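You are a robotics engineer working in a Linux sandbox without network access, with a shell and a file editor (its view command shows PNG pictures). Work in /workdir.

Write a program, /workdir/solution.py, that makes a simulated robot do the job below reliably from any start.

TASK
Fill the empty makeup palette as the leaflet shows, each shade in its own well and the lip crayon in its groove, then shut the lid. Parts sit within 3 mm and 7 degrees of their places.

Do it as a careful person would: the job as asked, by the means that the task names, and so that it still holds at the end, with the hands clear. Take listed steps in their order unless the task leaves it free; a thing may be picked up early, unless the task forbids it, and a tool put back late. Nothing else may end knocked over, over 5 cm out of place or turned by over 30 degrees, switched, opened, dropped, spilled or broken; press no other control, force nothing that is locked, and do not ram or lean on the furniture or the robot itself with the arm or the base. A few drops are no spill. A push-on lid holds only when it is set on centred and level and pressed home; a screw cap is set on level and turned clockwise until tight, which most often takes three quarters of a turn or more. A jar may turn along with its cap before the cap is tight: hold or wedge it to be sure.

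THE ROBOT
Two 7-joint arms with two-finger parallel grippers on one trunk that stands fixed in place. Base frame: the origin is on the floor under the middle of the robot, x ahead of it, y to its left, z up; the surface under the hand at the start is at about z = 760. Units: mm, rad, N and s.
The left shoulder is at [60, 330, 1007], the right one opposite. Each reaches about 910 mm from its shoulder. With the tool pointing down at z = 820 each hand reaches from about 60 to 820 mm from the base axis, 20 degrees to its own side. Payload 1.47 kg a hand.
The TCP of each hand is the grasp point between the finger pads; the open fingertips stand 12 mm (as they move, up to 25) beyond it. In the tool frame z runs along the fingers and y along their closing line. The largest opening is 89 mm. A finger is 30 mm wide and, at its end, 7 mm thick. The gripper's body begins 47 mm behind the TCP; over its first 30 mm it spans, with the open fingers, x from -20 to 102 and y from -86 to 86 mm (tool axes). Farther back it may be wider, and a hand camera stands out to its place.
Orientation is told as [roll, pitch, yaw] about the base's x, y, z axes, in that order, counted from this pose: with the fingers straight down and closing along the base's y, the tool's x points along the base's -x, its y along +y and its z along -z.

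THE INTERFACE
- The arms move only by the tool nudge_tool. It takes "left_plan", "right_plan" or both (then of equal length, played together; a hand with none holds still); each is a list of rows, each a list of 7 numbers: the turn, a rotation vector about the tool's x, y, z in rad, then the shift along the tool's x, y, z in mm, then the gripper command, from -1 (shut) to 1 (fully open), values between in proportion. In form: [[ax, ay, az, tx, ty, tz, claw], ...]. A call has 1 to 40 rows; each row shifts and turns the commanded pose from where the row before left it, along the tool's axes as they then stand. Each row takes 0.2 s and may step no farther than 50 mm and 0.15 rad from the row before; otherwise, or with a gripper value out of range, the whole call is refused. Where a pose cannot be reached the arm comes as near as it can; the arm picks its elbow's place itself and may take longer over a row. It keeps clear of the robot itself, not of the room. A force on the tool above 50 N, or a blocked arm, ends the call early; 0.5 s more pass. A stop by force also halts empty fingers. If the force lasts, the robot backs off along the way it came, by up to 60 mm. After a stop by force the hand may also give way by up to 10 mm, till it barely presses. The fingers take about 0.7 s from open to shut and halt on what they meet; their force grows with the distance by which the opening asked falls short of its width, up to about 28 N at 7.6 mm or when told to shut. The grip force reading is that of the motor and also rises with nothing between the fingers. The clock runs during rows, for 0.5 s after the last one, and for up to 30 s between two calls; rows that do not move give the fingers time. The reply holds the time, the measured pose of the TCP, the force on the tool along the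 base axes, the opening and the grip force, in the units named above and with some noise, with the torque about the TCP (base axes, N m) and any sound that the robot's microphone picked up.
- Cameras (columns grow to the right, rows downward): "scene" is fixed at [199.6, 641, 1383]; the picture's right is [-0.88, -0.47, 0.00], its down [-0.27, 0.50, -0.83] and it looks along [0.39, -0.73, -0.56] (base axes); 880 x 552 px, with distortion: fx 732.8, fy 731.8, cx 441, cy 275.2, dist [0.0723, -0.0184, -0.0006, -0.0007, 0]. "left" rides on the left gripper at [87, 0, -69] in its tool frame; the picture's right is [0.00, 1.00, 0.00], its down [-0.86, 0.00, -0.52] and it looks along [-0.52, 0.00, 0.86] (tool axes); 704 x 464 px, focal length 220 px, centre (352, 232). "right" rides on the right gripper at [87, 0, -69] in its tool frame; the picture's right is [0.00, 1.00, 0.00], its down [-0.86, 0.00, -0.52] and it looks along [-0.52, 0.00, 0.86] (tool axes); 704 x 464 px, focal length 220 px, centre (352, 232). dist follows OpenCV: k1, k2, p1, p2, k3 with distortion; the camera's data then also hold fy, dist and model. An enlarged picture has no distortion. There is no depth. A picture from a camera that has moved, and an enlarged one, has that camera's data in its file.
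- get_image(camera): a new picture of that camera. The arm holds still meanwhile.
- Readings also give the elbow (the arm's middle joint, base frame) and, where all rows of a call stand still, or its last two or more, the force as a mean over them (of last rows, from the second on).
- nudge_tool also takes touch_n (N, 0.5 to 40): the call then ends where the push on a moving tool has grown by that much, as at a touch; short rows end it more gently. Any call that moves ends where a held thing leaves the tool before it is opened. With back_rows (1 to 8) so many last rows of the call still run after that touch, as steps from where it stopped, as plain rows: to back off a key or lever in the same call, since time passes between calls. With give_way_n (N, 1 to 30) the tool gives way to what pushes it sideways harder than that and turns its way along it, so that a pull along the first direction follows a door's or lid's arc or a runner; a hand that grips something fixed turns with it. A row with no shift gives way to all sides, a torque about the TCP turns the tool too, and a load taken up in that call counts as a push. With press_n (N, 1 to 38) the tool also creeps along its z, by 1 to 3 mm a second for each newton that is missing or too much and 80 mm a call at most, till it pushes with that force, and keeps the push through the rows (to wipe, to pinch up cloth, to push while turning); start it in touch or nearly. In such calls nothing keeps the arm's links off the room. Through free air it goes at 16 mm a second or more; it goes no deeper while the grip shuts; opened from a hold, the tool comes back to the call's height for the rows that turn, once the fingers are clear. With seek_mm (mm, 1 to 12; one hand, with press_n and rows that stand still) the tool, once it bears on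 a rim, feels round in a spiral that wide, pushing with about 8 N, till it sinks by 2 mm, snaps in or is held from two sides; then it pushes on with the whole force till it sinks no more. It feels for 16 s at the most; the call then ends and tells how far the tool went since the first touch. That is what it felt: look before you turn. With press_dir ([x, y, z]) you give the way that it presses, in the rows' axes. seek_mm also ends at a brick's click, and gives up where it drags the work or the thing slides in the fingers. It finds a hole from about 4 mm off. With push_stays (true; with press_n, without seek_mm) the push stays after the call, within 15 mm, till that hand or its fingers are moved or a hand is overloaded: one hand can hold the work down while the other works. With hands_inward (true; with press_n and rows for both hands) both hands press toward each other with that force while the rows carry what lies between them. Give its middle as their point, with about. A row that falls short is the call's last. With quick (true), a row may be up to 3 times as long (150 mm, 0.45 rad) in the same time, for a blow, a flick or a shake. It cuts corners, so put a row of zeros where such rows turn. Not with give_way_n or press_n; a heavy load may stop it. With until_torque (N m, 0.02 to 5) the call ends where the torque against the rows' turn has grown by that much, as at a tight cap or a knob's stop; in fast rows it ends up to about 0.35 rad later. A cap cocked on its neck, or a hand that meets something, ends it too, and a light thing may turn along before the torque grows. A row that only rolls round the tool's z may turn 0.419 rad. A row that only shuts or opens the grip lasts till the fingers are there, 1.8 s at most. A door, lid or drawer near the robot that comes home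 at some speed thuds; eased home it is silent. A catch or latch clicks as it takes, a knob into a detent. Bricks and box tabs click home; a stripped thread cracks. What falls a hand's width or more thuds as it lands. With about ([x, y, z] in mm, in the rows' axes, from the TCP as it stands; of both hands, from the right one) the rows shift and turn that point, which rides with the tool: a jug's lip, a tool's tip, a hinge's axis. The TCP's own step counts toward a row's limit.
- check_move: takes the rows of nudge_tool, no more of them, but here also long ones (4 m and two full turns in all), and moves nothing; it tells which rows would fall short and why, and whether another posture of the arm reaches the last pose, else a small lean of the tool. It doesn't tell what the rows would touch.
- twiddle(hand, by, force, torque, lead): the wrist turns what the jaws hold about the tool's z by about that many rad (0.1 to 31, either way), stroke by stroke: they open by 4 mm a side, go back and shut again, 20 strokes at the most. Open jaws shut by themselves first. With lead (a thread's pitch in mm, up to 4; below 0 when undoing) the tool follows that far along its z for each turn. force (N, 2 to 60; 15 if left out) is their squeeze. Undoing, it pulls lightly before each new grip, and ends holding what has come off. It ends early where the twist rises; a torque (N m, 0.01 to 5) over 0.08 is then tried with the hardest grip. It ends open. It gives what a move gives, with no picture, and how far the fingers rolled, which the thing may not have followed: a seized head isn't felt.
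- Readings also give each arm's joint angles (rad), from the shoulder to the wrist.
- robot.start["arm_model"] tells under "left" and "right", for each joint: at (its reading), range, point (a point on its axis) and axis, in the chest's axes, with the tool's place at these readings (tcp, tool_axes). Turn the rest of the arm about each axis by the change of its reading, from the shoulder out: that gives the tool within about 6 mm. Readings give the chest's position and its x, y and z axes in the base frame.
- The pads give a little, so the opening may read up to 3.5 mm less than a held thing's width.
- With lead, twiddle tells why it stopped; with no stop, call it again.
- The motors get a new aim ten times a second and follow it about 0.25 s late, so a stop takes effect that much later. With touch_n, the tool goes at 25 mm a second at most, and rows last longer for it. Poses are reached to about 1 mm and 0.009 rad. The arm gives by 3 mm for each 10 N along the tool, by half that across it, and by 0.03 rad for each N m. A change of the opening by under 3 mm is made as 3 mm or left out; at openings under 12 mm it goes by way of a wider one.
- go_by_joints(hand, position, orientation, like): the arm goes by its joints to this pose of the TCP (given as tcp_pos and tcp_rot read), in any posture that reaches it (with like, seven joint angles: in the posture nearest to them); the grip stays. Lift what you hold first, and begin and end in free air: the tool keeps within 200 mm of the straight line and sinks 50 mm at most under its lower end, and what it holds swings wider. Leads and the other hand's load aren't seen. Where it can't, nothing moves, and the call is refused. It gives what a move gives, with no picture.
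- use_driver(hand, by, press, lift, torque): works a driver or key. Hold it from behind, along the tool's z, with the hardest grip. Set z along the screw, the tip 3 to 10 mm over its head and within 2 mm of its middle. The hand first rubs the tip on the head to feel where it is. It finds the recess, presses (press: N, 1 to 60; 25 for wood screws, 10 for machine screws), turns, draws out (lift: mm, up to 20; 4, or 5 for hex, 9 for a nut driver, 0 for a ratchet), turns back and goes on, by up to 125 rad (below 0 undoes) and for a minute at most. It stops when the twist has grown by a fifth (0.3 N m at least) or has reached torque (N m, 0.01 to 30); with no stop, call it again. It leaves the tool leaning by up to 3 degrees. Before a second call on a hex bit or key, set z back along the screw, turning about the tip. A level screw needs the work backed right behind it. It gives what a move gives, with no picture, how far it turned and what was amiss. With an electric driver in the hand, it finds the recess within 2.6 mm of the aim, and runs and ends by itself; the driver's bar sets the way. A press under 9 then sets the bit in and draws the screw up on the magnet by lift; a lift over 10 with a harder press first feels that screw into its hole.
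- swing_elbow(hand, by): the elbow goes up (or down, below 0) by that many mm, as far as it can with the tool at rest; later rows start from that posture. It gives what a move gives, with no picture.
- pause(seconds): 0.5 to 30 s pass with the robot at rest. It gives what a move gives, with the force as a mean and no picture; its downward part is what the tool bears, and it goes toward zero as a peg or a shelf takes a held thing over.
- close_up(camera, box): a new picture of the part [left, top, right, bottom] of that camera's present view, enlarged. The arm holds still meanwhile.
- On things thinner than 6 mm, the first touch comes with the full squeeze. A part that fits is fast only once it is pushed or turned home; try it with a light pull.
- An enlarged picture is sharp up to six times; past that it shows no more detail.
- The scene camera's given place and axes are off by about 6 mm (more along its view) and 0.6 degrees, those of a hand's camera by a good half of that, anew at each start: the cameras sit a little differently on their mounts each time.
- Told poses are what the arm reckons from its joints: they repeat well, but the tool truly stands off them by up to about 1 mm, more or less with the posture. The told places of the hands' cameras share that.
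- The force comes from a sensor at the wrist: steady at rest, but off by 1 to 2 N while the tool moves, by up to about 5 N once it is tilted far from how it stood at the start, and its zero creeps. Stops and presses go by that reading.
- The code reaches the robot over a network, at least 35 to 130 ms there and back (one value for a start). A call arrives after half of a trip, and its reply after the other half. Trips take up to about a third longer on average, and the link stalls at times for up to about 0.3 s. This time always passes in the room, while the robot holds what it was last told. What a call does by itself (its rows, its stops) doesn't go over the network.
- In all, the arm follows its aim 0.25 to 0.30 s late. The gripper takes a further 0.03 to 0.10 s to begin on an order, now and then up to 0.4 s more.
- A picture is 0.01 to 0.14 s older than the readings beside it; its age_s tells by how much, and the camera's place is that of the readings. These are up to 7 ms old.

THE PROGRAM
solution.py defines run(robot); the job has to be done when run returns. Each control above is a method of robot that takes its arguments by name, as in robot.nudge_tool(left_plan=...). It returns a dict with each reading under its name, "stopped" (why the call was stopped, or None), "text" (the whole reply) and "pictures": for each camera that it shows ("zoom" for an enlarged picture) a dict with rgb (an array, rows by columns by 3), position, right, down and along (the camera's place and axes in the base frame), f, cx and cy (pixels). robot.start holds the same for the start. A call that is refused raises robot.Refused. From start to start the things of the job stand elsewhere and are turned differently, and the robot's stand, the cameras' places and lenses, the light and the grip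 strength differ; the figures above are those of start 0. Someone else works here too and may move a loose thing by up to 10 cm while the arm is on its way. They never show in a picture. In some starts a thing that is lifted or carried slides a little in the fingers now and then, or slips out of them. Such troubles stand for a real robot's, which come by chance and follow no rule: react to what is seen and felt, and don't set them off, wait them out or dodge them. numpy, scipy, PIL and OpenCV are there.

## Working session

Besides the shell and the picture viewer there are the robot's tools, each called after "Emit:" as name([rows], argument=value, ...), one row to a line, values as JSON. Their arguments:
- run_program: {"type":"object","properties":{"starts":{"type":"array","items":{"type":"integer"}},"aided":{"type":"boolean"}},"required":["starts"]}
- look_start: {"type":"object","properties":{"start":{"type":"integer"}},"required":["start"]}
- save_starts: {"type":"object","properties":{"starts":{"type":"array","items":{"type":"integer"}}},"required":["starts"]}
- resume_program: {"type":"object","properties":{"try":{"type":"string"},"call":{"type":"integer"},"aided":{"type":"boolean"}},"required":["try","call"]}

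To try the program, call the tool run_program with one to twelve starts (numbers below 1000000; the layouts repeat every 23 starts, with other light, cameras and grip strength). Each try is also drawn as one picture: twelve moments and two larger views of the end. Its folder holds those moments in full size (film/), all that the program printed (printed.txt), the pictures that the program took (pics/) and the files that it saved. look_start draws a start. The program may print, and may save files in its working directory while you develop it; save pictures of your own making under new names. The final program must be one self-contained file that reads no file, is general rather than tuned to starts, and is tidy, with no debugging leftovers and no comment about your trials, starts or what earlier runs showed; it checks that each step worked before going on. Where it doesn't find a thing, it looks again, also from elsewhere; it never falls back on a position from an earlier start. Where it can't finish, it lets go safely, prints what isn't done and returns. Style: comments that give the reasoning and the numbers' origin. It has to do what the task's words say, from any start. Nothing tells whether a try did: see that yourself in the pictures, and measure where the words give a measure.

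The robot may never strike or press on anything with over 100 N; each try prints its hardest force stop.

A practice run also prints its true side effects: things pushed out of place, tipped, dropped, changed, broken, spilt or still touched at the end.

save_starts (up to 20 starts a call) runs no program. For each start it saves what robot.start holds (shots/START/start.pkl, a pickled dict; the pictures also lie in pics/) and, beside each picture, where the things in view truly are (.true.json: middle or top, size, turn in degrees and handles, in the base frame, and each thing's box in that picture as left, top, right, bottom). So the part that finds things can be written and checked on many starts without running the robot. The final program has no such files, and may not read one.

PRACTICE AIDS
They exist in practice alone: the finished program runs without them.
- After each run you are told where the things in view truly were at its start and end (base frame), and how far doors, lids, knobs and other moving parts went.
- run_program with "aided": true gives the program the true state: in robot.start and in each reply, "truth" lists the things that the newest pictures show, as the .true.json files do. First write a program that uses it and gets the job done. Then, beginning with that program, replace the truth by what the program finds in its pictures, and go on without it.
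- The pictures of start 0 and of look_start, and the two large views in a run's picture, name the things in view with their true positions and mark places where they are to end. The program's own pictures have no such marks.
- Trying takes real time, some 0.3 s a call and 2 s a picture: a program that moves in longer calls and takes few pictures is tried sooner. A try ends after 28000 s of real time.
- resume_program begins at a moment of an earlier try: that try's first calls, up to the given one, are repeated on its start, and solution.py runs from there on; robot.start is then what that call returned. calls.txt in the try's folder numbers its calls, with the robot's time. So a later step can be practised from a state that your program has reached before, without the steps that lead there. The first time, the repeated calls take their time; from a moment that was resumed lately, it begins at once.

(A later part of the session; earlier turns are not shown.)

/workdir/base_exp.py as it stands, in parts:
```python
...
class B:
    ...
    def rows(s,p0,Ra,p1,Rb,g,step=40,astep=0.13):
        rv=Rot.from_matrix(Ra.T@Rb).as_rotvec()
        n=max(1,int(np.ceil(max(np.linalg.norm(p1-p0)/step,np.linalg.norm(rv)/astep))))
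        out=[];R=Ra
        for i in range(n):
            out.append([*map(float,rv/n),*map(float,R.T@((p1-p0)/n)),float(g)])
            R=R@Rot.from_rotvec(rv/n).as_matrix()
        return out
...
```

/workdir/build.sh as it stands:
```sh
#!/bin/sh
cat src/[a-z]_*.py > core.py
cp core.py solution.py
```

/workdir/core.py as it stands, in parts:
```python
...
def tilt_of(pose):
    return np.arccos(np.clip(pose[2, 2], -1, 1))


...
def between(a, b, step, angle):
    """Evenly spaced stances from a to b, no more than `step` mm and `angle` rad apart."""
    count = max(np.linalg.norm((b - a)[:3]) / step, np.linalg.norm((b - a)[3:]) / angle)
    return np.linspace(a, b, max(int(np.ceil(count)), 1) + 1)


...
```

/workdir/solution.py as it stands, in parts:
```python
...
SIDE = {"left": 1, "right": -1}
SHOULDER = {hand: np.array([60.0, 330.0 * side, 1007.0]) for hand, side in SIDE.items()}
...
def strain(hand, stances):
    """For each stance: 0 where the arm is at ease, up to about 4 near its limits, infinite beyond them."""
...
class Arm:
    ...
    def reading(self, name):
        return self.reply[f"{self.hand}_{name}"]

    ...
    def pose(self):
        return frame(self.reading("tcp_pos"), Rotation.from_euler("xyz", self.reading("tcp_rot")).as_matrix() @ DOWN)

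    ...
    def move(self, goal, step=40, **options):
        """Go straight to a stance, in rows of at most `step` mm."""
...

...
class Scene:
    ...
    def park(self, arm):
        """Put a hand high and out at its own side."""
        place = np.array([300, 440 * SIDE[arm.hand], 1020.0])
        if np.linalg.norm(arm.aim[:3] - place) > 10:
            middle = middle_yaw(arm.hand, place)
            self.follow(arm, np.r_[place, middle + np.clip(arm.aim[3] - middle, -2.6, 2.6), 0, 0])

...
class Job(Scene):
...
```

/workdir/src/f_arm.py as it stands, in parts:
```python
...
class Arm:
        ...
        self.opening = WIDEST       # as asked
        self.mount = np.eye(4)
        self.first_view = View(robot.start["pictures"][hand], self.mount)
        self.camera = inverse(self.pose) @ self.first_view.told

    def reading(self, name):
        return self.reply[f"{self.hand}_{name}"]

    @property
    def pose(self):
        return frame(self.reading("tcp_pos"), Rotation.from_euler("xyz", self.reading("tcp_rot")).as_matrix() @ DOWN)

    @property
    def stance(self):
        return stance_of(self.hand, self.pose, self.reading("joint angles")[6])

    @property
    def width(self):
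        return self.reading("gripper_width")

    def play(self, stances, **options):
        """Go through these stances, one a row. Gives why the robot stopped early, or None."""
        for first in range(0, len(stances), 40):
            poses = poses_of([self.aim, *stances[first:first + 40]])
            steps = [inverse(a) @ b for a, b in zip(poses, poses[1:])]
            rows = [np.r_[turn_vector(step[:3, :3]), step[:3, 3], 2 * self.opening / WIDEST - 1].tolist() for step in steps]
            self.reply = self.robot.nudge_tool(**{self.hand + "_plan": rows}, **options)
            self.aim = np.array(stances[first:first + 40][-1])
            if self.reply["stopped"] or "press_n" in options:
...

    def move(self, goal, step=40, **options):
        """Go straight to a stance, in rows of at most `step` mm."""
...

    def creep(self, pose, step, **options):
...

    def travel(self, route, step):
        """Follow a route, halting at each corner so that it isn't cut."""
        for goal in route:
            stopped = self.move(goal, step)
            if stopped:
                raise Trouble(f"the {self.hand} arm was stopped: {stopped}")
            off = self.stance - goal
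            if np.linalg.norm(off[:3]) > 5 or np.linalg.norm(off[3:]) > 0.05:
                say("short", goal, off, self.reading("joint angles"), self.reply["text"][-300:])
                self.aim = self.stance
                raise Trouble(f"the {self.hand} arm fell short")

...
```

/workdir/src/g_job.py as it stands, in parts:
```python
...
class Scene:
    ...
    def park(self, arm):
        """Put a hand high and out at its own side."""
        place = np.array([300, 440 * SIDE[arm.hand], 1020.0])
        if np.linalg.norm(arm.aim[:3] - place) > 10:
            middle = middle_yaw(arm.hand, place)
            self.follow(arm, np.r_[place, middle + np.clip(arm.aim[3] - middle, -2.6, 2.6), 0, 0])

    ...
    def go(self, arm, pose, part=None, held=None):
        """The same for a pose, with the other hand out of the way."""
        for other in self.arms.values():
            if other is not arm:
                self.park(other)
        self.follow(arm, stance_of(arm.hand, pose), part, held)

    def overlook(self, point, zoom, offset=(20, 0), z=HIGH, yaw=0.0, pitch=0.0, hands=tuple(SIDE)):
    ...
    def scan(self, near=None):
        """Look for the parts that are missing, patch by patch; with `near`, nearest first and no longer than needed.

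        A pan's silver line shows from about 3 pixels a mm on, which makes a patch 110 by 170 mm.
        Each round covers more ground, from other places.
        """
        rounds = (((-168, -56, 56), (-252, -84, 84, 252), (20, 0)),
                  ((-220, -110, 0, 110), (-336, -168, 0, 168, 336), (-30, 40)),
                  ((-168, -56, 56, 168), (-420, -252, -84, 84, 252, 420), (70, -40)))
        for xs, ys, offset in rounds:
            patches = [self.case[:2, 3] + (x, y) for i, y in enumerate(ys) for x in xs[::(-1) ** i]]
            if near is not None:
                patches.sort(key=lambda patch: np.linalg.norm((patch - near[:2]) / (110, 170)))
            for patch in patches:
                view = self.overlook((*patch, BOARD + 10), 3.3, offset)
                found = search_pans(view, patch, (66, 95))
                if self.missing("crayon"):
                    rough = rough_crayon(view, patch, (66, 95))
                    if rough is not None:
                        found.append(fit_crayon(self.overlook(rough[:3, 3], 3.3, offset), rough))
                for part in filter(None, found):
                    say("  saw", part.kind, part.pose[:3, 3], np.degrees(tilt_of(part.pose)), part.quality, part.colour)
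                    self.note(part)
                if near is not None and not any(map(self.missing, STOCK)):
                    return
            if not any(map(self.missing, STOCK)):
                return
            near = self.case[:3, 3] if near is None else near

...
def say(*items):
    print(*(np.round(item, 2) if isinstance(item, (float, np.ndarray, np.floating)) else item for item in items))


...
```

View /workdir/runs/012_start0/film.png

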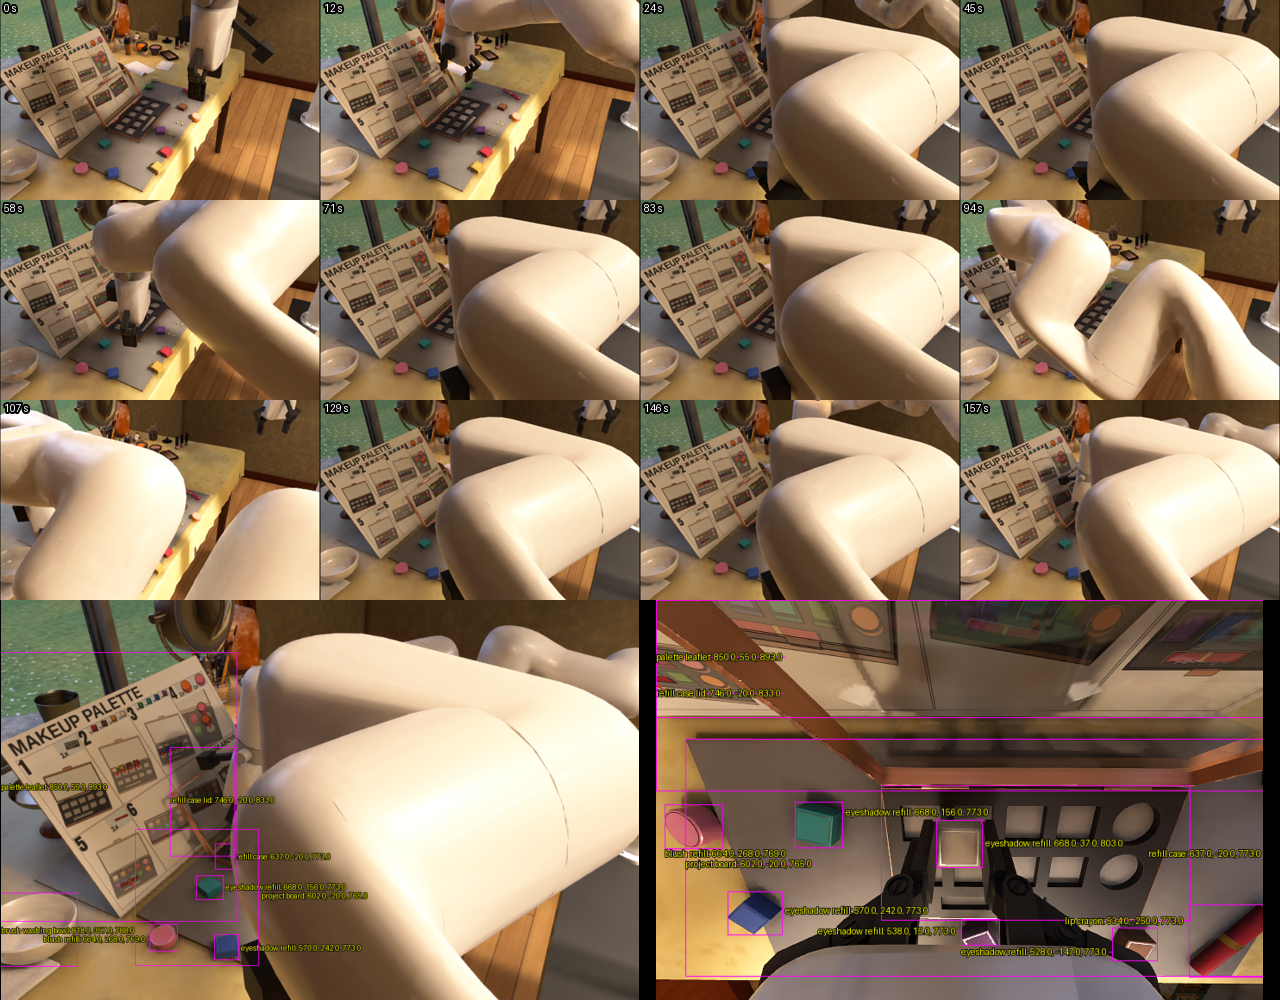

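```bash
cd /workdir; ./build.sh; cat >> solution.py <<'E'


def run(robot):
    np.set_printoptions(suppress=True, precision=2, linewidth=200)
    job = Job(robot)
    for hand, arm in job.arms.items():
        q = arm.reading("joint angles")
        out = arm.pose[:2, 3] - SHOULDER[hand][:2]
        b = -SIDE[hand] * np.arctan2(out[1], out[0])
        like = [b, -0.1, 0, q[3], 0, q[5], -(np.pi - b)]
        arm.reply = robot.go_by_joints(hand=hand, position=arm.reading("tcp_pos"), orientation=arm.reading("tcp_rot"), like=like)
        print(hand, np.array(like), np.array(arm.reading("joint angles")), arm.reply["time"], arm.stance - arm.aim)
    print(arm.reply["text"])
    arm = job.arms["right"]
    job.park(job.arms["left"])
    print("left", np.array(job.arms["left"].reading("joint angles")))
    for st in ([600, -150, 965, 0, 0, 0], [450, -300, 965, 0, 0, 0], [700, -300, 965, 0, 0, 0], [450, 100, 965, 0, 0, 0], [620, 60, 965, -1.5, 0, 0], [620, 60, 965, -3.14, 0, 0],
               [674, 67, 965, -3.14, 0, -0.24], [300, -440, 1020, -3.14, 0, 0], [600, -150, 965, 0, 0, 0], [300, -440, 1020, -0.8, 0, 0], [600, -150, 965, 0, 0, 0],
               [500, -150, 850, -4.5, 0, 0], [500, -150, 850, -5.6, 0, 0], [500, -150, 850, 0.2, 0, 0], [550, 100, 850, 0.2, 0, 0]):
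        st = np.array(st, float)
        arm.move(st, 45)
        print(st, strain("right", st), "off", arm.stance - st, "q", np.array(arm.reading("joint angles")), np.array(arm.reading("elbow")))
        arm.aim = arm.stance
E
```

```text
(no output)
```

Emit:
run_program(starts=[0])

```text
start 0: the program ran to its end; ended at 59 s after 19 calls; force stops 0; side effects: none; picture: runs/013_start0/film.png
truly, at the start (base frame, mm): refill case middle [637.0, -20.0, 773.0], turned -90.0 degrees; eyeshadow refill middle [731.0, -293.0, 773.0], turned -73.0 degrees; eyeshadow refill middle [468.0, 165.0, 773.0], turned 78.0 degrees; eyeshadow refill middle [528.0, -147.0, 773.0], turned 82.0 degrees; eyeshadow refill middle [474.0, 98.0, 773.0], turned 76.0 degrees; eyeshadow refill middle [538.0, 15.0, 773.0], turned -64.0 degrees; eyeshadow refill middle [570.0, 242.0, 773.0], turned 41.0 degrees; eyeshadow refill middle [668.0, 156.0, 773.0], turned -16.0 degrees; eyeshadow refill middle [721.0, -218.0, 773.0], turned -157.0 degrees; blush refill middle [664.0, 268.0, 769.0], turned -123.0 degrees; blush refill middle [458.0, -115.0, 771.0], turned -6.0 degrees; lip crayon middle [534.0, -250.0, 773.0], turned -24.0 degrees; project board middle [602.0, -20.0, 765.0], turned -90.0 degrees; refill case lid middle [746.0, -20.0, 833.0], turned to 120.0 degrees (shut 0.0, open 120.0)
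truly, at the end (base frame, mm): refill case middle [637.0, -20.0, 773.0], turned -90.0 degrees; eyeshadow refill middle [731.0, -293.0, 773.0], turned -73.0 degrees; eyeshadow refill middle [468.0, 165.0, 773.0], turned 78.0 degrees; eyeshadow refill middle [528.0, -147.0, 773.0], turned 82.0 degrees; eyeshadow refill middle [474.0, 98.0, 773.0], turned 76.0 degrees; eyeshadow refill middle [538.0, 15.0, 773.0], turned -64.0 degrees; eyeshadow refill middle [570.0, 242.0, 773.0], turned 41.0 degrees; eyeshadow refill middle [668.0, 156.0, 773.0], turned -16.0 degrees; eyeshadow refill middle [721.0, -218.0, 773.0], turned -157.0 degrees; blush refill middle [664.0, 268.0, 769.0], turned -123.0 degrees; blush refill middle [458.0, -115.0, 771.0], turned -6.0 degrees; lip crayon middle [534.0, -250.0, 773.0], turned -24.0 degrees; project board middle [602.0, -20.0, 765.0], turned -90.0 degrees; refill case lid middle [746.0, -20.0, 833.0], turned to 120.0 degrees (shut 0.0, open 120.0); palette leaflet middle [850.0, 55.0, 893.0], turned -90.0 degrees; bangle middle [643.0, 413.0, 765.0], turned -77.0 degrees
truly, parts that move: refill case lid turns from 0 (shut) to 120 (open) degrees: 120 at the start, 120 to 120 on the way, 120 at the end; mirror light knob turns from 0 (shut) to 120 (open) degrees: 0 at the start, 0 to 0 on the way, 0 at the end; mirror head turns from 0 (shut) to 180 (open) degrees: 0 at the start, 0 to 0 on the way, 0 at the end
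339.9, 1304.1]
chest position: [-0.0, -0.1, 1007.0]
chest axes: [[1.0, 0.0, 0.0], [0.0, 1.0, 0.0], [0.0, 0.0, 1.0]]
left [ 0.35 -0.91 -0.53  2.49 -0.41  1.5  -2.13]
[ 600. -150.  965.    0.    0.    0.] [0.] off [-0.3  0.7  1.5 -0.  -0.   0. ] q [ 0.36  0.34 -0.04  1.61  0.01  1.2  -2.82] [ 197. -281. 1266.]
[ 450. -300.  965.    0.    0.    0.] [inf] off [-0.4 -1.  -1.2  0.   0.  -0. ] q [ 0.23 -0.26 -0.14  2.32 -0.04  1.08 -3.03] [  37.  -343.  1303.1]
[ 700. -300.  965.    0.    0.    0.] [inf] off [ 0.2  0.3 -0.8  0.  -0.   0. ] q [ 2.54 -1.1  -1.68  1.1  -1.1   1.7  -2.64] [ 307.2 -436.1 1134.9]
[450. 100. 965.   0.   0.   0.] [0.] off [ 2.2  0.2  0.3 -0.  -0.  -0. ] q [ 3.06 -0.97 -1.64  1.48 -0.97  1.57 -1.76] [ 306.8 -297.  1170. ]
[620.   60.  965.   -1.5   0.    0. ] [inf] off [-151.7    35.9     0.      1.35    0.01   -0.  ] q [ 3.06 -1.07 -1.56  1.44 -1.08  1.64 -1.62] [ 319.9 -300.1 1147.9]
[620.    60.   965.    -3.14   0.     0.  ] [inf] off [-139.3    32.2     1.      2.79    0.01   -0.01] q [ 3.06 -1.   -1.64  1.41 -1.    1.59 -1.47] [ 313.  -297.  1161.1]
[674.    67.   965.    -3.14   0.    -0.24] [1.67] off [-183.     22.1     1.      2.65    0.01    0.22] q [ 3.06 -1.02 -1.63  1.4  -1.03  1.59 -1.34] [ 315. -299. 1158.]
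[ 300.   -440.   1020.     -3.14    0.      0.  ] [0.] off [-3.3   1.    0.2  -0.01  0.    0.  ] q [ 0.91 -1.29 -0.73  2.44 -0.72  1.82  0.46] [ -79.1 -565.  1126.1]
[ 600. -150.  965.    0.    0.    0.] [0.] off [ 0.   1.6 -0.2  0.  -0.  -0. ] q [ 2.53 -1.22 -1.37  1.52 -1.23  1.78 -2.17] [ 312.1 -444.  1115.8]
[ 300.  -440.  1020.    -0.8    0.     0. ] [0.] off [-0.5 -0.1  0.4 -0.   0.   0. ] q [ 1.26 -1.57 -0.71  2.39 -0.86  2.12 -1.63] [   1.9 -619.2 1047.1]
[ 600. -150.  965.    0.    0.    0.] [0.] off [ 0.2 -1.2  0.2  0.  -0.  -0. ] q [ 2.52 -1.22 -1.38  1.52 -1.22  1.77 -2.17] [ 311. -445. 1118.]
[ 500.  -150.   850.    -4.5    0.     0. ] [0.] off [ 0.8   1.1  -0.3   0.01  0.   -0.  ] q [ 2.27 -0.77 -1.72  2.12 -0.89  1.09  2.36] [ 235.  -457.1 1211.9]
[ 500.  -150.   850.    -5.6    0.     0. ] [0.25] off [ 0.2  0.8  0.2 -0.  -0.  -0. ] q [ 2.69 -0.27 -2.27  2.17 -0.29  0.81  3.06] [ 178.  -343.  1279.9]
[ 500.  -150.   850.     0.2    0.     0. ] [1.32] off [-0.6  0.2 -0.4 -0.   0.  -0. ] q [ 2.24 -1.1  -1.56  2.09 -1.15  1.35 -2.19] [ 263.9 -502.1 1138.9]
[550.  100.  850.    0.2   0.    0. ] [0.] off [ -4.6 -25.2  -0.5  -0.    0.    0. ] q [ 3.06 -1.32 -1.63  1.36 -1.31  1.57 -2.07] [ 347.9 -302.1 1077. ]
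```

```bash
cd /workdir; ./build.sh; cat >> solution.py <<'E'


def run(robot):
    np.set_printoptions(suppress=True, precision=2, linewidth=200)
    job = Job(robot)
    for hand, arm in job.arms.items():
        q = arm.reading("joint angles")
        out = arm.pose[:2, 3] - SHOULDER[hand][:2]
        b = -SIDE[hand] * np.arctan2(out[1], out[0])
        like = [b, -0.1, 0, q[3], 0, q[5], -(np.pi - b)]
        arm.reply = robot.go_by_joints(hand=hand, position=arm.reading("tcp_pos"), orientation=arm.reading("tcp_rot"), like=like)
        print(hand, np.array(like), np.array(arm.reading("joint angles")), arm.reply["time"], arm.stance - arm.aim)
    arm = job.arms["right"]
    job.park(job.arms["left"])
    print("left", np.array(job.arms["left"].reading("joint angles")))
    P = [300, -440, 1020]
    for st in ([600, -150, 965, -1, 0, 0], [600, -150, 965, -1.1, 0, 0], [600, -150, 965, -1, 0, 0], [450, -300, 965, -1, 0, 0], [700, -300, 965, -1, 0, 0], [450, 100, 965, -1, 0, 0], [620, 0, 900, -1.5, 0, 0], [620, 0, 900, -3.14, 0, 0],
               [674, 67, 900, -3.14, 0, -0.24], [450, -100, 965, -3.14, 0, 0], [*P, -3.14, 0, 0], [600, -150, 965, 0, 0, 0], [*P, -0.8, 0, 0], [600, -150, 965, 0, 0, 0],
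               [500, -150, 850, -4.5, 0, 0], [430, -300, 850, -4.5, 0, 0], [600, 60, 850, -1.5, 0, 0], [430, -300, 850, -1.5, 0, 0], [430, -100, 850, -1.5, 0, 0], [600, 60, 850, -1.5, 0, 0],
               [430, -100, 965, -1.5, 0, 0], [*P, -0.8, 0, 0], [600, -250, 965, -0.3, 0, 0], [600, 60, 850, -1.5, 0, 0]):
        st = np.array(st, float)
        t = arm.reply["time"]
        arm.move(st, 45)
        out = arm.pose[:2, 3] - SHOULDER[hand][:2]
        print(st[:4], strain("right", st), "off", np.linalg.norm(arm.stance - st).round(1), "b", np.arctan2(out[1], out[0]).round(2), "q", np.array(arm.reading("joint angles")), round(arm.reply["time"] - t, 1))
        arm.aim = arm.stance
E
```

```text
(no output)
```

Emit:
run_program(starts=[0])

```text
start 0: the program ran to its end; ended at 75 s after 27 calls; force stops 0; side effects: none; picture: runs/014_start0/film.png
truly, at the start (base frame, mm): refill case middle [637.0, -20.0, 773.0], turned -90.0 degrees; eyeshadow refill middle [731.0, -293.0, 773.0], turned -73.0 degrees; eyeshadow refill middle [468.0, 165.0, 773.0], turned 78.0 degrees; eyeshadow refill middle [528.0, -147.0, 773.0], turned 82.0 degrees; eyeshadow refill middle [474.0, 98.0, 773.0], turned 76.0 degrees; eyeshadow refill middle [538.0, 15.0, 773.0], turned -64.0 degrees; eyeshadow refill middle [570.0, 242.0, 773.0], turned 41.0 degrees; eyeshadow refill middle [668.0, 156.0, 773.0], turned -16.0 degrees; eyeshadow refill middle [721.0, -218.0, 773.0], turned -157.0 degrees; blush refill middle [664.0, 268.0, 769.0], turned -123.0 degrees; blush refill middle [458.0, -115.0, 771.0], turned -6.0 degrees; lip crayon middle [534.0, -250.0, 773.0], turned -24.0 degrees; project board middle [602.0, -20.0, 765.0], turned -90.0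 degrees; refill case lid middle [746.0, -20.0, 833.0], turned to 120.0 degrees (shut 0.0, open 120.0)
truly, at the end (base frame, mm): refill case middle [637.0, -20.0, 773.0], turned -90.0 degrees; eyeshadow refill middle [731.0, -293.0, 773.0], turned -73.0 degrees; eyeshadow refill middle [468.0, 165.0, 773.0], turned 78.0 degrees; eyeshadow refill middle [528.0, -147.0, 773.0], turned 82.0 degrees; eyeshadow refill middle [474.0, 98.0, 773.0], turned 76.0 degrees; eyeshadow refill middle [538.0, 15.0, 773.0], turned -64.0 degrees; eyeshadow refill middle [570.0, 242.0, 773.0], turned 41.0 degrees; eyeshadow refill middle [668.0, 156.0, 773.0], turned -16.0 degrees; eyeshadow refill middle [721.0, -218.0, 773.0], turned -157.0 degrees; blush refill middle [664.0, 268.0, 769.0], turned -123.0 degrees; blush refill middle [458.0, -115.0, 771.0], turned -6.0 degrees; lip crayon middle [534.0, -250.0, 773.0], turned -24.0 degrees; project board middle [602.0, -20.0, 765.0], turned -90.0 degrees; refill case lid middle [746.0, -20.0, 833.0], turned to 120.0 degrees (shut 0.0, open 120.0); palette leaflet middle [850.0, 55.0, 893.0], turned -90.0 degrees; bangle middle [643.0, 413.0, 765.0], turned -77.0 degrees
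truly, parts that move: refill case lid turns from 0 (shut) to 120 (open) degrees: 120 at the start, 120 to 120 on the way, 120 at the end; mirror light knob turns from 0 (shut) to 120 (open) degrees: 0 at the start, 0 to 0 on the way, 0 at the end; mirror head turns from 0 (shut) to 180 (open) degrees: 0 at the start, 0 to 0 on the way, 0 at the end
2.73] [ 0.42 -0.25 -0.01  2.07 -0.    1.33 -2.73] 3.1 [-0.3  0.   0.   0.   0.   0. ]
left [ 0.35 -0.92 -0.53  2.49 -0.41  1.5  -2.13]
[ 600. -150.  965.   -1.] [0.] off 0.6 b 0.32 q [ 0.36  0.34 -0.05  1.61  0.02  1.19 -1.83] 4.8
[ 600.  -150.   965.    -1.1] [0.] off 1.4 b 0.32 q [ 0.38  0.34 -0.06  1.61  0.02  1.19 -1.73] 0.9
[ 600. -150.  965.   -1.] [0.] off 1.0 b 0.32 q [ 0.36  0.33 -0.05  1.62  0.02  1.19 -1.83] 0.8
[ 450. -300.  965.   -1.] [0.] off 0.8 b 0.08 q [ 0.23 -0.26 -0.14  2.31 -0.04  1.09 -2.03] 2.4
[ 700. -300.  965.   -1.] [0.] off 2.2 b 0.05 q [ 0.14  0.63 -0.14  1.16  0.08  1.35 -2.14] 1.9
[450. 100. 965.  -1.] [0.] off 3.1 b 0.83 q [ 0.76  0.38  0.08  1.56 -0.04  1.2  -1.28] 3.6
[620.    0.  900.   -1.5] [0.] off 2.5 b 0.54 q [ 0.59  0.69 -0.09  1.26  0.06  1.2  -1.14] 2.5
[620.     0.   900.    -3.14] [0.] off 0.4 b 0.53 q [ 0.78  0.72 -0.38  1.25  0.26  1.22  0.4 ] 3.2
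[674.    67.   900.    -3.14] [0.37] off 0.5 b 0.57 q [ 0.82  0.91 -0.4   1.    0.2   1.08  0.52] 1.9
[ 450.   -100.    965.     -3.14] [0.] off 1.1 b 0.53 q [ 0.99 -0.05 -0.45  2.1  -0.03  1.09  0.55] 2.8
[ 300.   -440.   1020.     -3.14] [0.] off 2.6 b -0.43 q [ 0.56 -1.04 -0.64  2.49 -0.54  1.59  0.19] 2.4
[ 600. -150.  965.    0.] [0.] off 1.9 b 0.32 q [ 2.5  -0.91 -1.66  1.55 -0.91  1.52 -2.28] 6.3
[ 300.  -440.  1020.    -0.8] [0.] off 0.6 b -0.43 q [ 0.93 -1.3  -0.73  2.44 -0.74  1.83 -1.88] 2.6
[ 600. -150.  965.    0.] [0.] off 2.1 b 0.32 q [ 2.5  -0.89 -1.68  1.55 -0.88  1.5  -2.29] 3.0
[ 500.  -150.   850.    -4.5] [0.] off 0.8 b 0.39 q [ 2.69 -0.27 -2.28  2.18 -0.28  0.81  1.94] 7.5
[ 430.  -300.   850.    -4.5] [0.] off 1.5 b 0.08 q [ 2.43  0.19 -2.34  2.56  0.2   0.73  1.28] 2.2
[600.   60.  850.   -1.5] [0.] off 1.2 b 0.63 q [ 0.9   0.85 -0.43  1.21  0.34  1.16 -1.18] 5.8
[ 430.  -300.   850.    -1.5] [0.] off 1.3 b 0.08 q [ 0.79 -0.18 -0.72  2.56 -0.17  0.73 -1.44] 2.5
[ 430.  -100.   850.    -1.5] [0.] off 2.7 b 0.55 q [ 0.99  0.07 -0.44  2.33  0.04  0.74 -1.12] 2.4
[600.   60.  850.   -1.5] [0.] off 2.0 b 0.63 q [ 0.85  0.84 -0.36  1.2   0.29  1.16 -1.16] 2.6
[ 430.  -100.   965.    -1.5] [0.] off 1.0 b 0.56 q [ 1.06 -0.13 -0.49  2.17 -0.07  1.08 -1.03] 2.0
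[ 300.  -440.  1020.    -0.8] [0.] off 2.8 b -0.43 q [ 0.72 -1.14 -0.69  2.46 -0.62  1.69 -2.03] 2.5
[ 600.  -250.   965.    -0.3] [0.] off 1.4 b 0.15 q [ 2.29 -0.61 -1.86  1.68 -0.61  1.32 -2.29] 2.5
[600.   60.  850.   -1.5] [0.] off 20.3 b 0.6 q [ 3.05 -1.33 -1.63  1.21 -1.32  1.59 -0.6 ] 3.2
```

```bash
cd /workdir; ./build.sh; cat >> solution.py <<'E'


def run(robot):
    np.set_printoptions(suppress=True, precision=2, linewidth=200)
    job = Job(robot)
    def swing(arm):
        t = arm.reply["time"]
        s = arm.stance
        arm.reply = robot.swing_elbow(hand=arm.hand, by=150)
        print("   swing", np.array(arm.reading("joint angles")), round(arm.reply["time"] - t, 1), arm.stance - s, arm.reply["stopped"])
    for hand, arm in job.arms.items():
        swing(arm)
    print(arm.reply["text"][:300])
    arm = job.arms["right"]
    job.park(job.arms["left"])
    print("left", np.array(job.arms["left"].reading("joint angles")))
    P = [400, -440, 1020]
    for st in ([600, -150, 965, -1, 0, 0], [450, -300, 965, -1, 0, 0], [620, 0, 900, -3.14, 0, 0],
               [674, 67, 900, -3.14, 0, -0.24], [450, -100, 965, -3.14, 0, 0], [*P, -3.14, 0, 0], [600, -150, 965, 0, 0, 0], [*P, -0.8, 0, 0], [600, -150, 965, 0, 0, 0],
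               [500, -150, 850, -4.5, 0, 0], [430, -300, 850, -4.5, 0, 0], [600, 60, 850, -1.5, 0, 0], [430, -300, 850, -1.5, 0, 0], [430, -100, 850, -1.5, 0, 0], [600, 60, 850, -1.5, 0, 0],
               [430, -100, 965, -1.5, 0, 0], [*P, -0.8, 0, 0], [600, -250, 965, -0.3, 0, 0], [600, 60, 850, -1.5, 0, 0]):
        st = np.array(st, float)
        t = arm.reply["time"]
        arm.move(st, 45)
        out = arm.pose[:2, 3] - SHOULDER[hand][:2]
        print(st[:4], "off", np.linalg.norm(arm.stance - st).round(1), "b", np.arctan2(out[1], out[0]).round(2), "q", np.array(arm.reading("joint angles")), round(arm.reply["time"] - t, 1))
        if abs(arm.reading("joint angles")[2]) > 0.3:
            swing(arm)
E
```

```text
(no output)
```

Emit:
run_program(starts=[0])

```text
start 0: the program ran to its end; ended at 77 s after 32 calls; force stops 0; side effects: none; picture: runs/015_start0/film.png
truly, at the start (base frame, mm): refill case middle [637.0, -20.0, 773.0], turned -90.0 degrees; eyeshadow refill middle [731.0, -293.0, 773.0], turned -73.0 degrees; eyeshadow refill middle [468.0, 165.0, 773.0], turned 78.0 degrees; eyeshadow refill middle [528.0, -147.0, 773.0], turned 82.0 degrees; eyeshadow refill middle [474.0, 98.0, 773.0], turned 76.0 degrees; eyeshadow refill middle [538.0, 15.0, 773.0], turned -64.0 degrees; eyeshadow refill middle [570.0, 242.0, 773.0], turned 41.0 degrees; eyeshadow refill middle [668.0, 156.0, 773.0], turned -16.0 degrees; eyeshadow refill middle [721.0, -218.0, 773.0], turned -157.0 degrees; blush refill middle [664.0, 268.0, 769.0], turned -123.0 degrees; blush refill middle [458.0, -115.0, 771.0], turned -6.0 degrees; lip crayon middle [534.0, -250.0, 773.0], turned -24.0 degrees; project board middle [602.0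, -20.0, 765.0], turned -90.0 degrees; refill case lid middle [746.0, -20.0, 833.0], turned to 120.0 degrees (shut 0.0, open 120.0)
truly, at the end (base frame, mm): refill case middle [637.0, -20.0, 773.0], turned -90.0 degrees; eyeshadow refill middle [731.0, -293.0, 773.0], turned -73.0 degrees; eyeshadow refill middle [468.0, 165.0, 773.0], turned 78.0 degrees; eyeshadow refill middle [528.0, -147.0, 773.0], turned 82.0 degrees; eyeshadow refill middle [474.0, 98.0, 773.0], turned 76.0 degrees; eyeshadow refill middle [538.0, 15.0, 773.0], turned -64.0 degrees; eyeshadow refill middle [570.0, 242.0, 773.0], turned 41.0 degrees; eyeshadow refill middle [668.0, 156.0, 773.0], turned -16.0 degrees; eyeshadow refill middle [721.0, -218.0, 773.0], turned -157.0 degrees; blush refill middle [664.0, 268.0, 769.0], turned -123.0 degrees; blush refill middle [458.0, -115.0, 771.0], turned -6.0 degrees; lip crayon middle [534.0, -250.0, 773.0], turned -24.0 degrees; project board middle [602.0, -20.0, 765.0], turned -90.0 degrees; refill case lid middle [746.0, -20.0, 833.0], turned to 120.0 degrees (shut 0.0, open 120.0); palette leaflet middle [850.0, 55.0, 893.0], turned -90.0 degrees; bangle middle [643.0, 413.0, 765.0], turned -77.0 degrees
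truly, parts that move: refill case lid turns from 0 (shut) to 120 (open) degrees: 120 at the start, 120 to 120 on the way, 120 at the end; mirror light knob turns from 0 (shut) to 120 (open) degrees: 0 at the start, 0 to 0 on the way, 0 at the end
.6 b 0.08 q [ 0.7  -0.31 -0.58  2.31 -0.19  1.1  -1.91] 2.4
   swing [ 0.7  -0.31 -0.58  2.31 -0.19  1.1  -1.91] 0.9 [0. 0. 0. 0. 0. 0.] None
[620.     0.   900.    -3.14] off 2.0 b 0.54 q [ 0.85  0.74 -0.49  1.25  0.34  1.24  0.36] 4.6
   swing [ 0.77  0.72 -0.37  1.25  0.26  1.22  0.4 ] 1.1 [ 0.2 -0.2 -0.1  0.   0.   0. ] None
[674.    67.   900.    -3.14] off 1.4 b 0.58 q [ 0.82  0.91 -0.39  0.99  0.19  1.09  0.52] 1.2
   swing [ 0.83  0.9  -0.39  1.01  0.19  1.07  0.52] 1.0 [-0.1   0.9   0.    0.    0.   -0.01] None
[ 450.   -100.    965.     -3.14] off 1.4 b 0.53 q [ 0.98 -0.05 -0.44  2.1  -0.03  1.09  0.55] 2.8
   swing [ 0.98 -0.05 -0.44  2.1  -0.03  1.09  0.55] 1.0 [ 0.  -0.1  0.   0.   0.   0. ] None
[ 400.   -440.   1020.     -3.14] off 0.7 b -0.31 q [ 0.64 -0.61 -0.76  2.27 -0.41  1.35  0.06] 2.2
   swing [-0.03 -0.42 -0.24  2.29 -0.1   1.26 -0.23] 1.5 [ 0.5  1.4 -0.6 -0.  -0.   0. ] None
[ 600. -150.  965.    0.] off 1.3 b 0.32 q [ 0.35  0.34 -0.03  1.61  0.01  1.19 -2.82] 6.3
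[ 400.  -440.  1020.    -0.8] off 1.1 b -0.31 q [ 0.03 -0.42 -0.29  2.28 -0.13  1.27 -2.54] 3.0
[ 600. -150.  965.    0.] off 2.4 b 0.33 q [ 0.35  0.34 -0.02  1.61  0.    1.19 -2.82] 2.4
[ 500.  -150.   850.    -4.5] off 1.4 b 0.39 q [ 0.9   0.21 -0.52  2.18  0.15  0.79  1.64] 7.4
   swing [ 0.9   0.21 -0.52  2.18  0.15  0.79  1.63] 1.0 [0.2 0.3 0.3 0.  0.  0. ] None
[ 430.  -300.   850.    -4.5] off 1.1 b 0.08 q [ 0.72 -0.17 -0.65  2.56 -0.15  0.72  1.54] 1.4
   swing [ 0.72 -0.16 -0.65  2.56 -0.14  0.72  1.54] 1.0 [ 0.8  0.4 -0.1  0.  -0.   0. ] None
[600.   60.  850.   -1.5] off 2.4 b 0.63 q [ 0.7   0.8  -0.12  1.22  0.09  1.12 -1.06] 6.1
[ 430.  -300.   850.    -1.5] off 2.2 b 0.08 q [ 0.38 -0.14 -0.3   2.57 -0.07  0.71 -1.52] 2.5
   swing [ 0.38 -0.14 -0.3   2.57 -0.07  0.71 -1.51] 0.9 [ 0.5  0.5  0.1 -0.  -0.   0. ] None
[ 430.  -100.   850.    -1.5] off 2.0 b 0.55 q [ 0.59  0.06 -0.04  2.34  0.    0.74 -1.09] 2.5
[600.   60.  850.   -1.5] off 2.2 b 0.63 q [ 0.66  0.8  -0.06  1.22  0.04  1.13 -1.04] 2.6
[ 430.  -100.   965.    -1.5] off 1.1 b 0.56 q [ 0.63 -0.11 -0.07  2.17 -0.01  1.08 -1.08] 2.6
[ 400.  -440.  1020.    -0.8] off 0.9 b -0.31 q [ 0.47 -0.53 -0.64  2.28 -0.31  1.31 -2.37] 2.3
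   swing [-0.08 -0.41 -0.19  2.29 -0.08  1.26 -2.58] 1.4 [ 0.1  0.4 -0.3 -0.  -0.   0. ] None
[ 600.  -250.   965.    -0.3] off 1.1 b 0.15 q [ 0.15  0.26 -0.    1.72  0.    1.17 -2.7 ] 3.0
[600.   60.  850.   -1.5] off 1.0 b 0.63 q [ 0.64  0.8  -0.02  1.22  0.01  1.13 -1.03] 3.2
```

```bash
cd /workdir; head -20 runs/015_start0/printed.txt
```

```text
   swing [ 0.86 -0.57 -0.28  2.13 -0.15  1.57 -2.52] 1.1 [ 0.1 -0.1 -0.1  0.   0.  -0. ] None
   swing [ 0.93 -0.28 -0.45  2.07 -0.13  1.33 -2.62] 2.6 [-0.2  0.3 -0.2  0.   0.   0. ] None
time: 2.6
left_tcp_pos: [341.6, 191.0, 1109.3]
left_tcp_rot: [-0.002, 0.0, -0.002]
left_force: [0.0, 0.2, 0.1]
left_moment: [-0.02, 0.01, 0.0]
left_gripper_width: 89.0
left_finger_force: 0.0
left_joint angles: [0.866, -0.571, -0.281, 2.128, -0.15, 1.567, -2.515]
left_elbow: [-3.9, 428.0, 1280.8]
rig
left [ 0.34 -0.91 -0.53  2.49 -0.41  1.5  -2.14]
[ 600. -150.  965.   -1.] off 1.1 b 0.32 q [ 0.76  0.38 -0.53  1.61  0.2   1.21 -1.95] 4.6
   swing [ 0.76  0.38 -0.53  1.61  0.2   1.2  -1.95] 1.0 [-0.9 -0.1 -0.4  0.   0.  -0. ] None
[ 450. -300.  965.   -1.] off 0.6 b 0.08 q [ 0.7  -0.31 -0.58  2.31 -0.19  1.1  -1.91] 2.4
   swing [ 0.7  -0.31 -0.58  2.31 -0.19  1.1  -1.91] 0.9 [0. 0. 0. 0. 0. 0.] None
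[620.     0.   900.    -3.14] off 2.0 b 0.54 q [ 0.85  0.74 -0.49  1.25  0.34  1.24  0.36] 4.6
   swing [ 0.77  0.72 -0.37  1.25  0.26  1.22  0.4 ] 1.1 [ 0.2 -0.2 -0.1  0.   0.   0. ] None
[674.    67.   900.    -3.14] off 1.4 b 0.58 q [ 0.82  0.91 -0.39  0.99  0.19  1.09  0.52] 1.2
```

```bash
cd /workdir; python - <<'E'
p='src/f_arm.py'
s=open(p).read()
s=s.replace('''    def travel(self, route, step):
        """Follow a route, halting at each corner so that it isn't cut."""
        for goal in route:
            stopped = self.move(goal, step)
''','''    @property
    def splay(self):
        """How far the elbow is swung aside: the third joint's reading is 0 with the elbow on top."""
        return abs(self.reading("joint angles")[2])

    def travel(self, route, step):
        """Follow a route, halting at each corner so that it isn't cut."""
        for goal in route:
            # An arm that sets out with its elbow aside winds its shoulder up against a stop.
            if self.splay > 0.45:
                self.reply = self.robot.swing_elbow(hand=self.hand, by=150)
            stopped = self.move(goal, step, rest=2)
''')
s=s.replace('''    def move(self, goal, step=40, **options):
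        """Go straight to a stance, in rows of at most `step` mm."""
        return self.play(between(self.aim, goal, step, np.clip(0.004 * step, 0.02, 0.135))[1:], **options)
''','''    def move(self, goal, step, rest=0, **options):
        """Go straight to a stance in rows of at most `step` mm, and stay there for `rest` rows."""
        stances = between(self.aim, goal, step, np.clip(0.004 * step, 0.02, 0.135))
        return self.play([*stances[1:], *[goal] * rest], **options)
''')
open(p,'w').write(s)
p='src/g_job.py'
s=open(p).read()
s=s.replace("np.array([300, 440 * SIDE","np.array([400, 440 * SIDE")
s=s.replace('''        for other in self.arms.values():
            if other is not arm:
                self.park(other)
''','''        for other in self.arms.values():
            # Only near its shoulder can an arm bring a wound-up elbow back on top.
            if other is not arm or (arm.splay > 1.3 and part is None):
                self.park(other)
''')
s=s.replace('''                    say("  saw", part.kind, part.pose[:3, 3], np.degrees(tilt_of(part.pose)), part.quality, part.colour)
''','')
open(p,'w').write(s)
E
./build.sh
```

```text
(no output)
```

Emit:
run_program(starts=[0])

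```text
start 0: the program crashed; ended at 389 s after 274 calls; force stops 0; side effects: pal blue is still touched; picture: runs/016_start0/film.png
truly, at the start (base frame, mm): refill case middle [637.0, -20.0, 773.0], turned -90.0 degrees; eyeshadow refill middle [731.0, -293.0, 773.0], turned -73.0 degrees; eyeshadow refill middle [468.0, 165.0, 773.0], turned 78.0 degrees; eyeshadow refill middle [528.0, -147.0, 773.0], turned 82.0 degrees; eyeshadow refill middle [474.0, 98.0, 773.0], turned 76.0 degrees; eyeshadow refill middle [538.0, 15.0, 773.0], turned -64.0 degrees; eyeshadow refill middle [570.0, 242.0, 773.0], turned 41.0 degrees; eyeshadow refill middle [668.0, 156.0, 773.0], turned -16.0 degrees; eyeshadow refill middle [721.0, -218.0, 773.0], turned -157.0 degrees; blush refill middle [664.0, 268.0, 769.0], turned -123.0 degrees; blush refill middle [458.0, -115.0, 771.0], turned -6.0 degrees; lip crayon middle [534.0, -250.0, 773.0], turned -24.0 degrees; project board middle [602.0, -20.0, 765.0], turned -90.0 degrees; refill case lid middle [746.0, -20.0, 833.0], turned to 120.0 degrees (shut 0.0, open 120.0)
truly, at the end (base frame, mm): refill case middle [637.0, -20.0, 773.0], turned -90.0 degrees; eyeshadow refill middle [673.0, 67.0, 781.0], turned 0.0 degrees; eyeshadow refill middle [671.0, 26.0, 781.0], turned 0.0 degrees; eyeshadow refill middle [671.0, -16.0, 781.0], turned 90.0 degrees; eyeshadow refill middle [671.0, -58.0, 781.0], turned 90.0 degrees; eyeshadow refill middle [625.0, 68.0, 781.0], turned -90.0 degrees; eyeshadow refill middle [627.0, 24.0, 805.0], turned 0.0 degrees; eyeshadow refill middle [668.0, 156.0, 773.0], turned -16.0 degrees; eyeshadow refill middle [721.0, -218.0, 773.0], turned -157.0 degrees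; blush refill middle [664.0, 268.0, 767.0], turned -123.0 degrees; blush refill middle [458.0, -115.0, 771.0], turned -6.0 degrees; lip crayon middle [534.0, -250.0, 773.0], turned -24.0 degrees; project board middle [602.0, -20.0, 765.0], turned -90.0 degrees; refill case lid middle [746.0, -20.0, 833.0], turned to 120.0 degrees (shut 0.0, open 120.0); palette leaflet middle [850.0, 55.0, 893.0], turned -90.0 degrees; brush washing bowl middle [818.0, 357.0, 788.0], turned -12.0 degrees
truly, parts that move: refill case lid turns from 0 (shut) to 120 (open) degrees: 120 at the start, 120 to 120 on the way, 120 at the end; mirror light knob turns from 0 (shut) to 120 (open) degrees: 0 at the start, 0 to 0 on the way, 0 at the end; mirror head turns from 0 (shut) to 180 (open) degrees: 0 at the start, 0 to 0 on the way, 0 at the end
e
  grip 30.1 [-0.3, 0.1, 0.1]
  held [-0.06  0.84 -1.12] [ 0.28 -0.44  0.36] 2.67 case [ 0.58 -1.03  1.1 ] [0.06 0.01 0.14]
   over [-0.8   0.28 15.7 ] [-0.17  0.19 -0.34]
   over [ 0.92  0.39 10.21] [0.29 0.36 0.17]
   over [-0.47 -0.32  7.3 ] [ 0.05 -0.33  0.18]
   in [-0.27 -0.74  3.9 ] drop 0.0 [0.2, 0.2, 0.5] stopped in row 6 (left hand): the force on the tool changed by as much as was asked; the commanded pose now lies on the row's line, as far along as the tool got
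  held [ 0.29  0.41 -0.1 ] [ 0.02 -0.14  0.1 ] 2.56 case [0.23 0.03 0.9 ] [ 0.04  0.02 -0.02]
   over [ 0.37  0.26 16.8 ] [-0.15 -0.01 -0.16]
   over [-0.58 -0.11  9.6 ] [-0.09  0.1  -0.16]
   over [0.3  0.27 7.21] [0.31 0.33 0.3 ]
   in [ 0.03 -0.24  4.01] drop 0.0 [-0.1, 0.3, 0.2] stopped in row 7 (left hand): the force on the tool changed by as much as was asked; the commanded pose now lies on the row's line, as far along as the tool got
  held [-0.17 -0.49  0.3 ] [ 0.03  0.04 -0.08] 2.5 case [-0.26 -0.43  1.15] [0.03 0.02 0.04]
   over [ 0.26  0.08 17.05] [-0.17  0.09 -0.27]
   over [ 0.   -0.07  9.05] [-0.06  0.2   0.3 ]
   over [ 0.47 -0.06  7.45] [ 0.17 -0.37 -0.27]
   in [ 0.66 -0.47  3.85] drop 0.0 [-0.5, -0.1, 0.4] stopped in row 6 (left hand): the force on the tool changed by as much as was asked; the commanded pose now lies on the row's line, as far along as the tool got
  held [-0.12  0.35 -0.13] [-0.02 -0.11 -0.01] 2.66 case [-0.27  0.38  0.97] [0.06 0.03 0.01]
   over [ 0.23  0.36 16.51] [ 0.04  0.38 -0.07]
   over [-0.13  0.2   9.6 ] [-0.08 -0.36 -0.01]
   over [-0.47  0.17  7.  ] [-0.37  0.15 -0.01]
   in [-0.09  0.79  3.41] drop 0.0 [-0.1, 0.5, 0.1] stopped in row 6 (left hand): the force on the tool changed by as much as was asked; the commanded pose now lies on the row's line, as far along as the tool got
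Traceback (most recent call last):
  File "solution.py", line 1401, in run
    Job(robot).run()
    ~~~~~~~~~~~~~~^^
  File "solution.py", line 1390, in run
    self.fill(well)
    ~~~~~~~~~^^^^^^
  File "solution.py", line 1377, in fill
    self.insert(part, well, move)
    ~~~~~~~~~~~^^^^^^^^^^^^^^^^^^
  File "solution.py", line 1301, in insert
    raise Trouble("the part doesn't go into its well")
<run_path>.Trouble: the part doesn't go into its well
```

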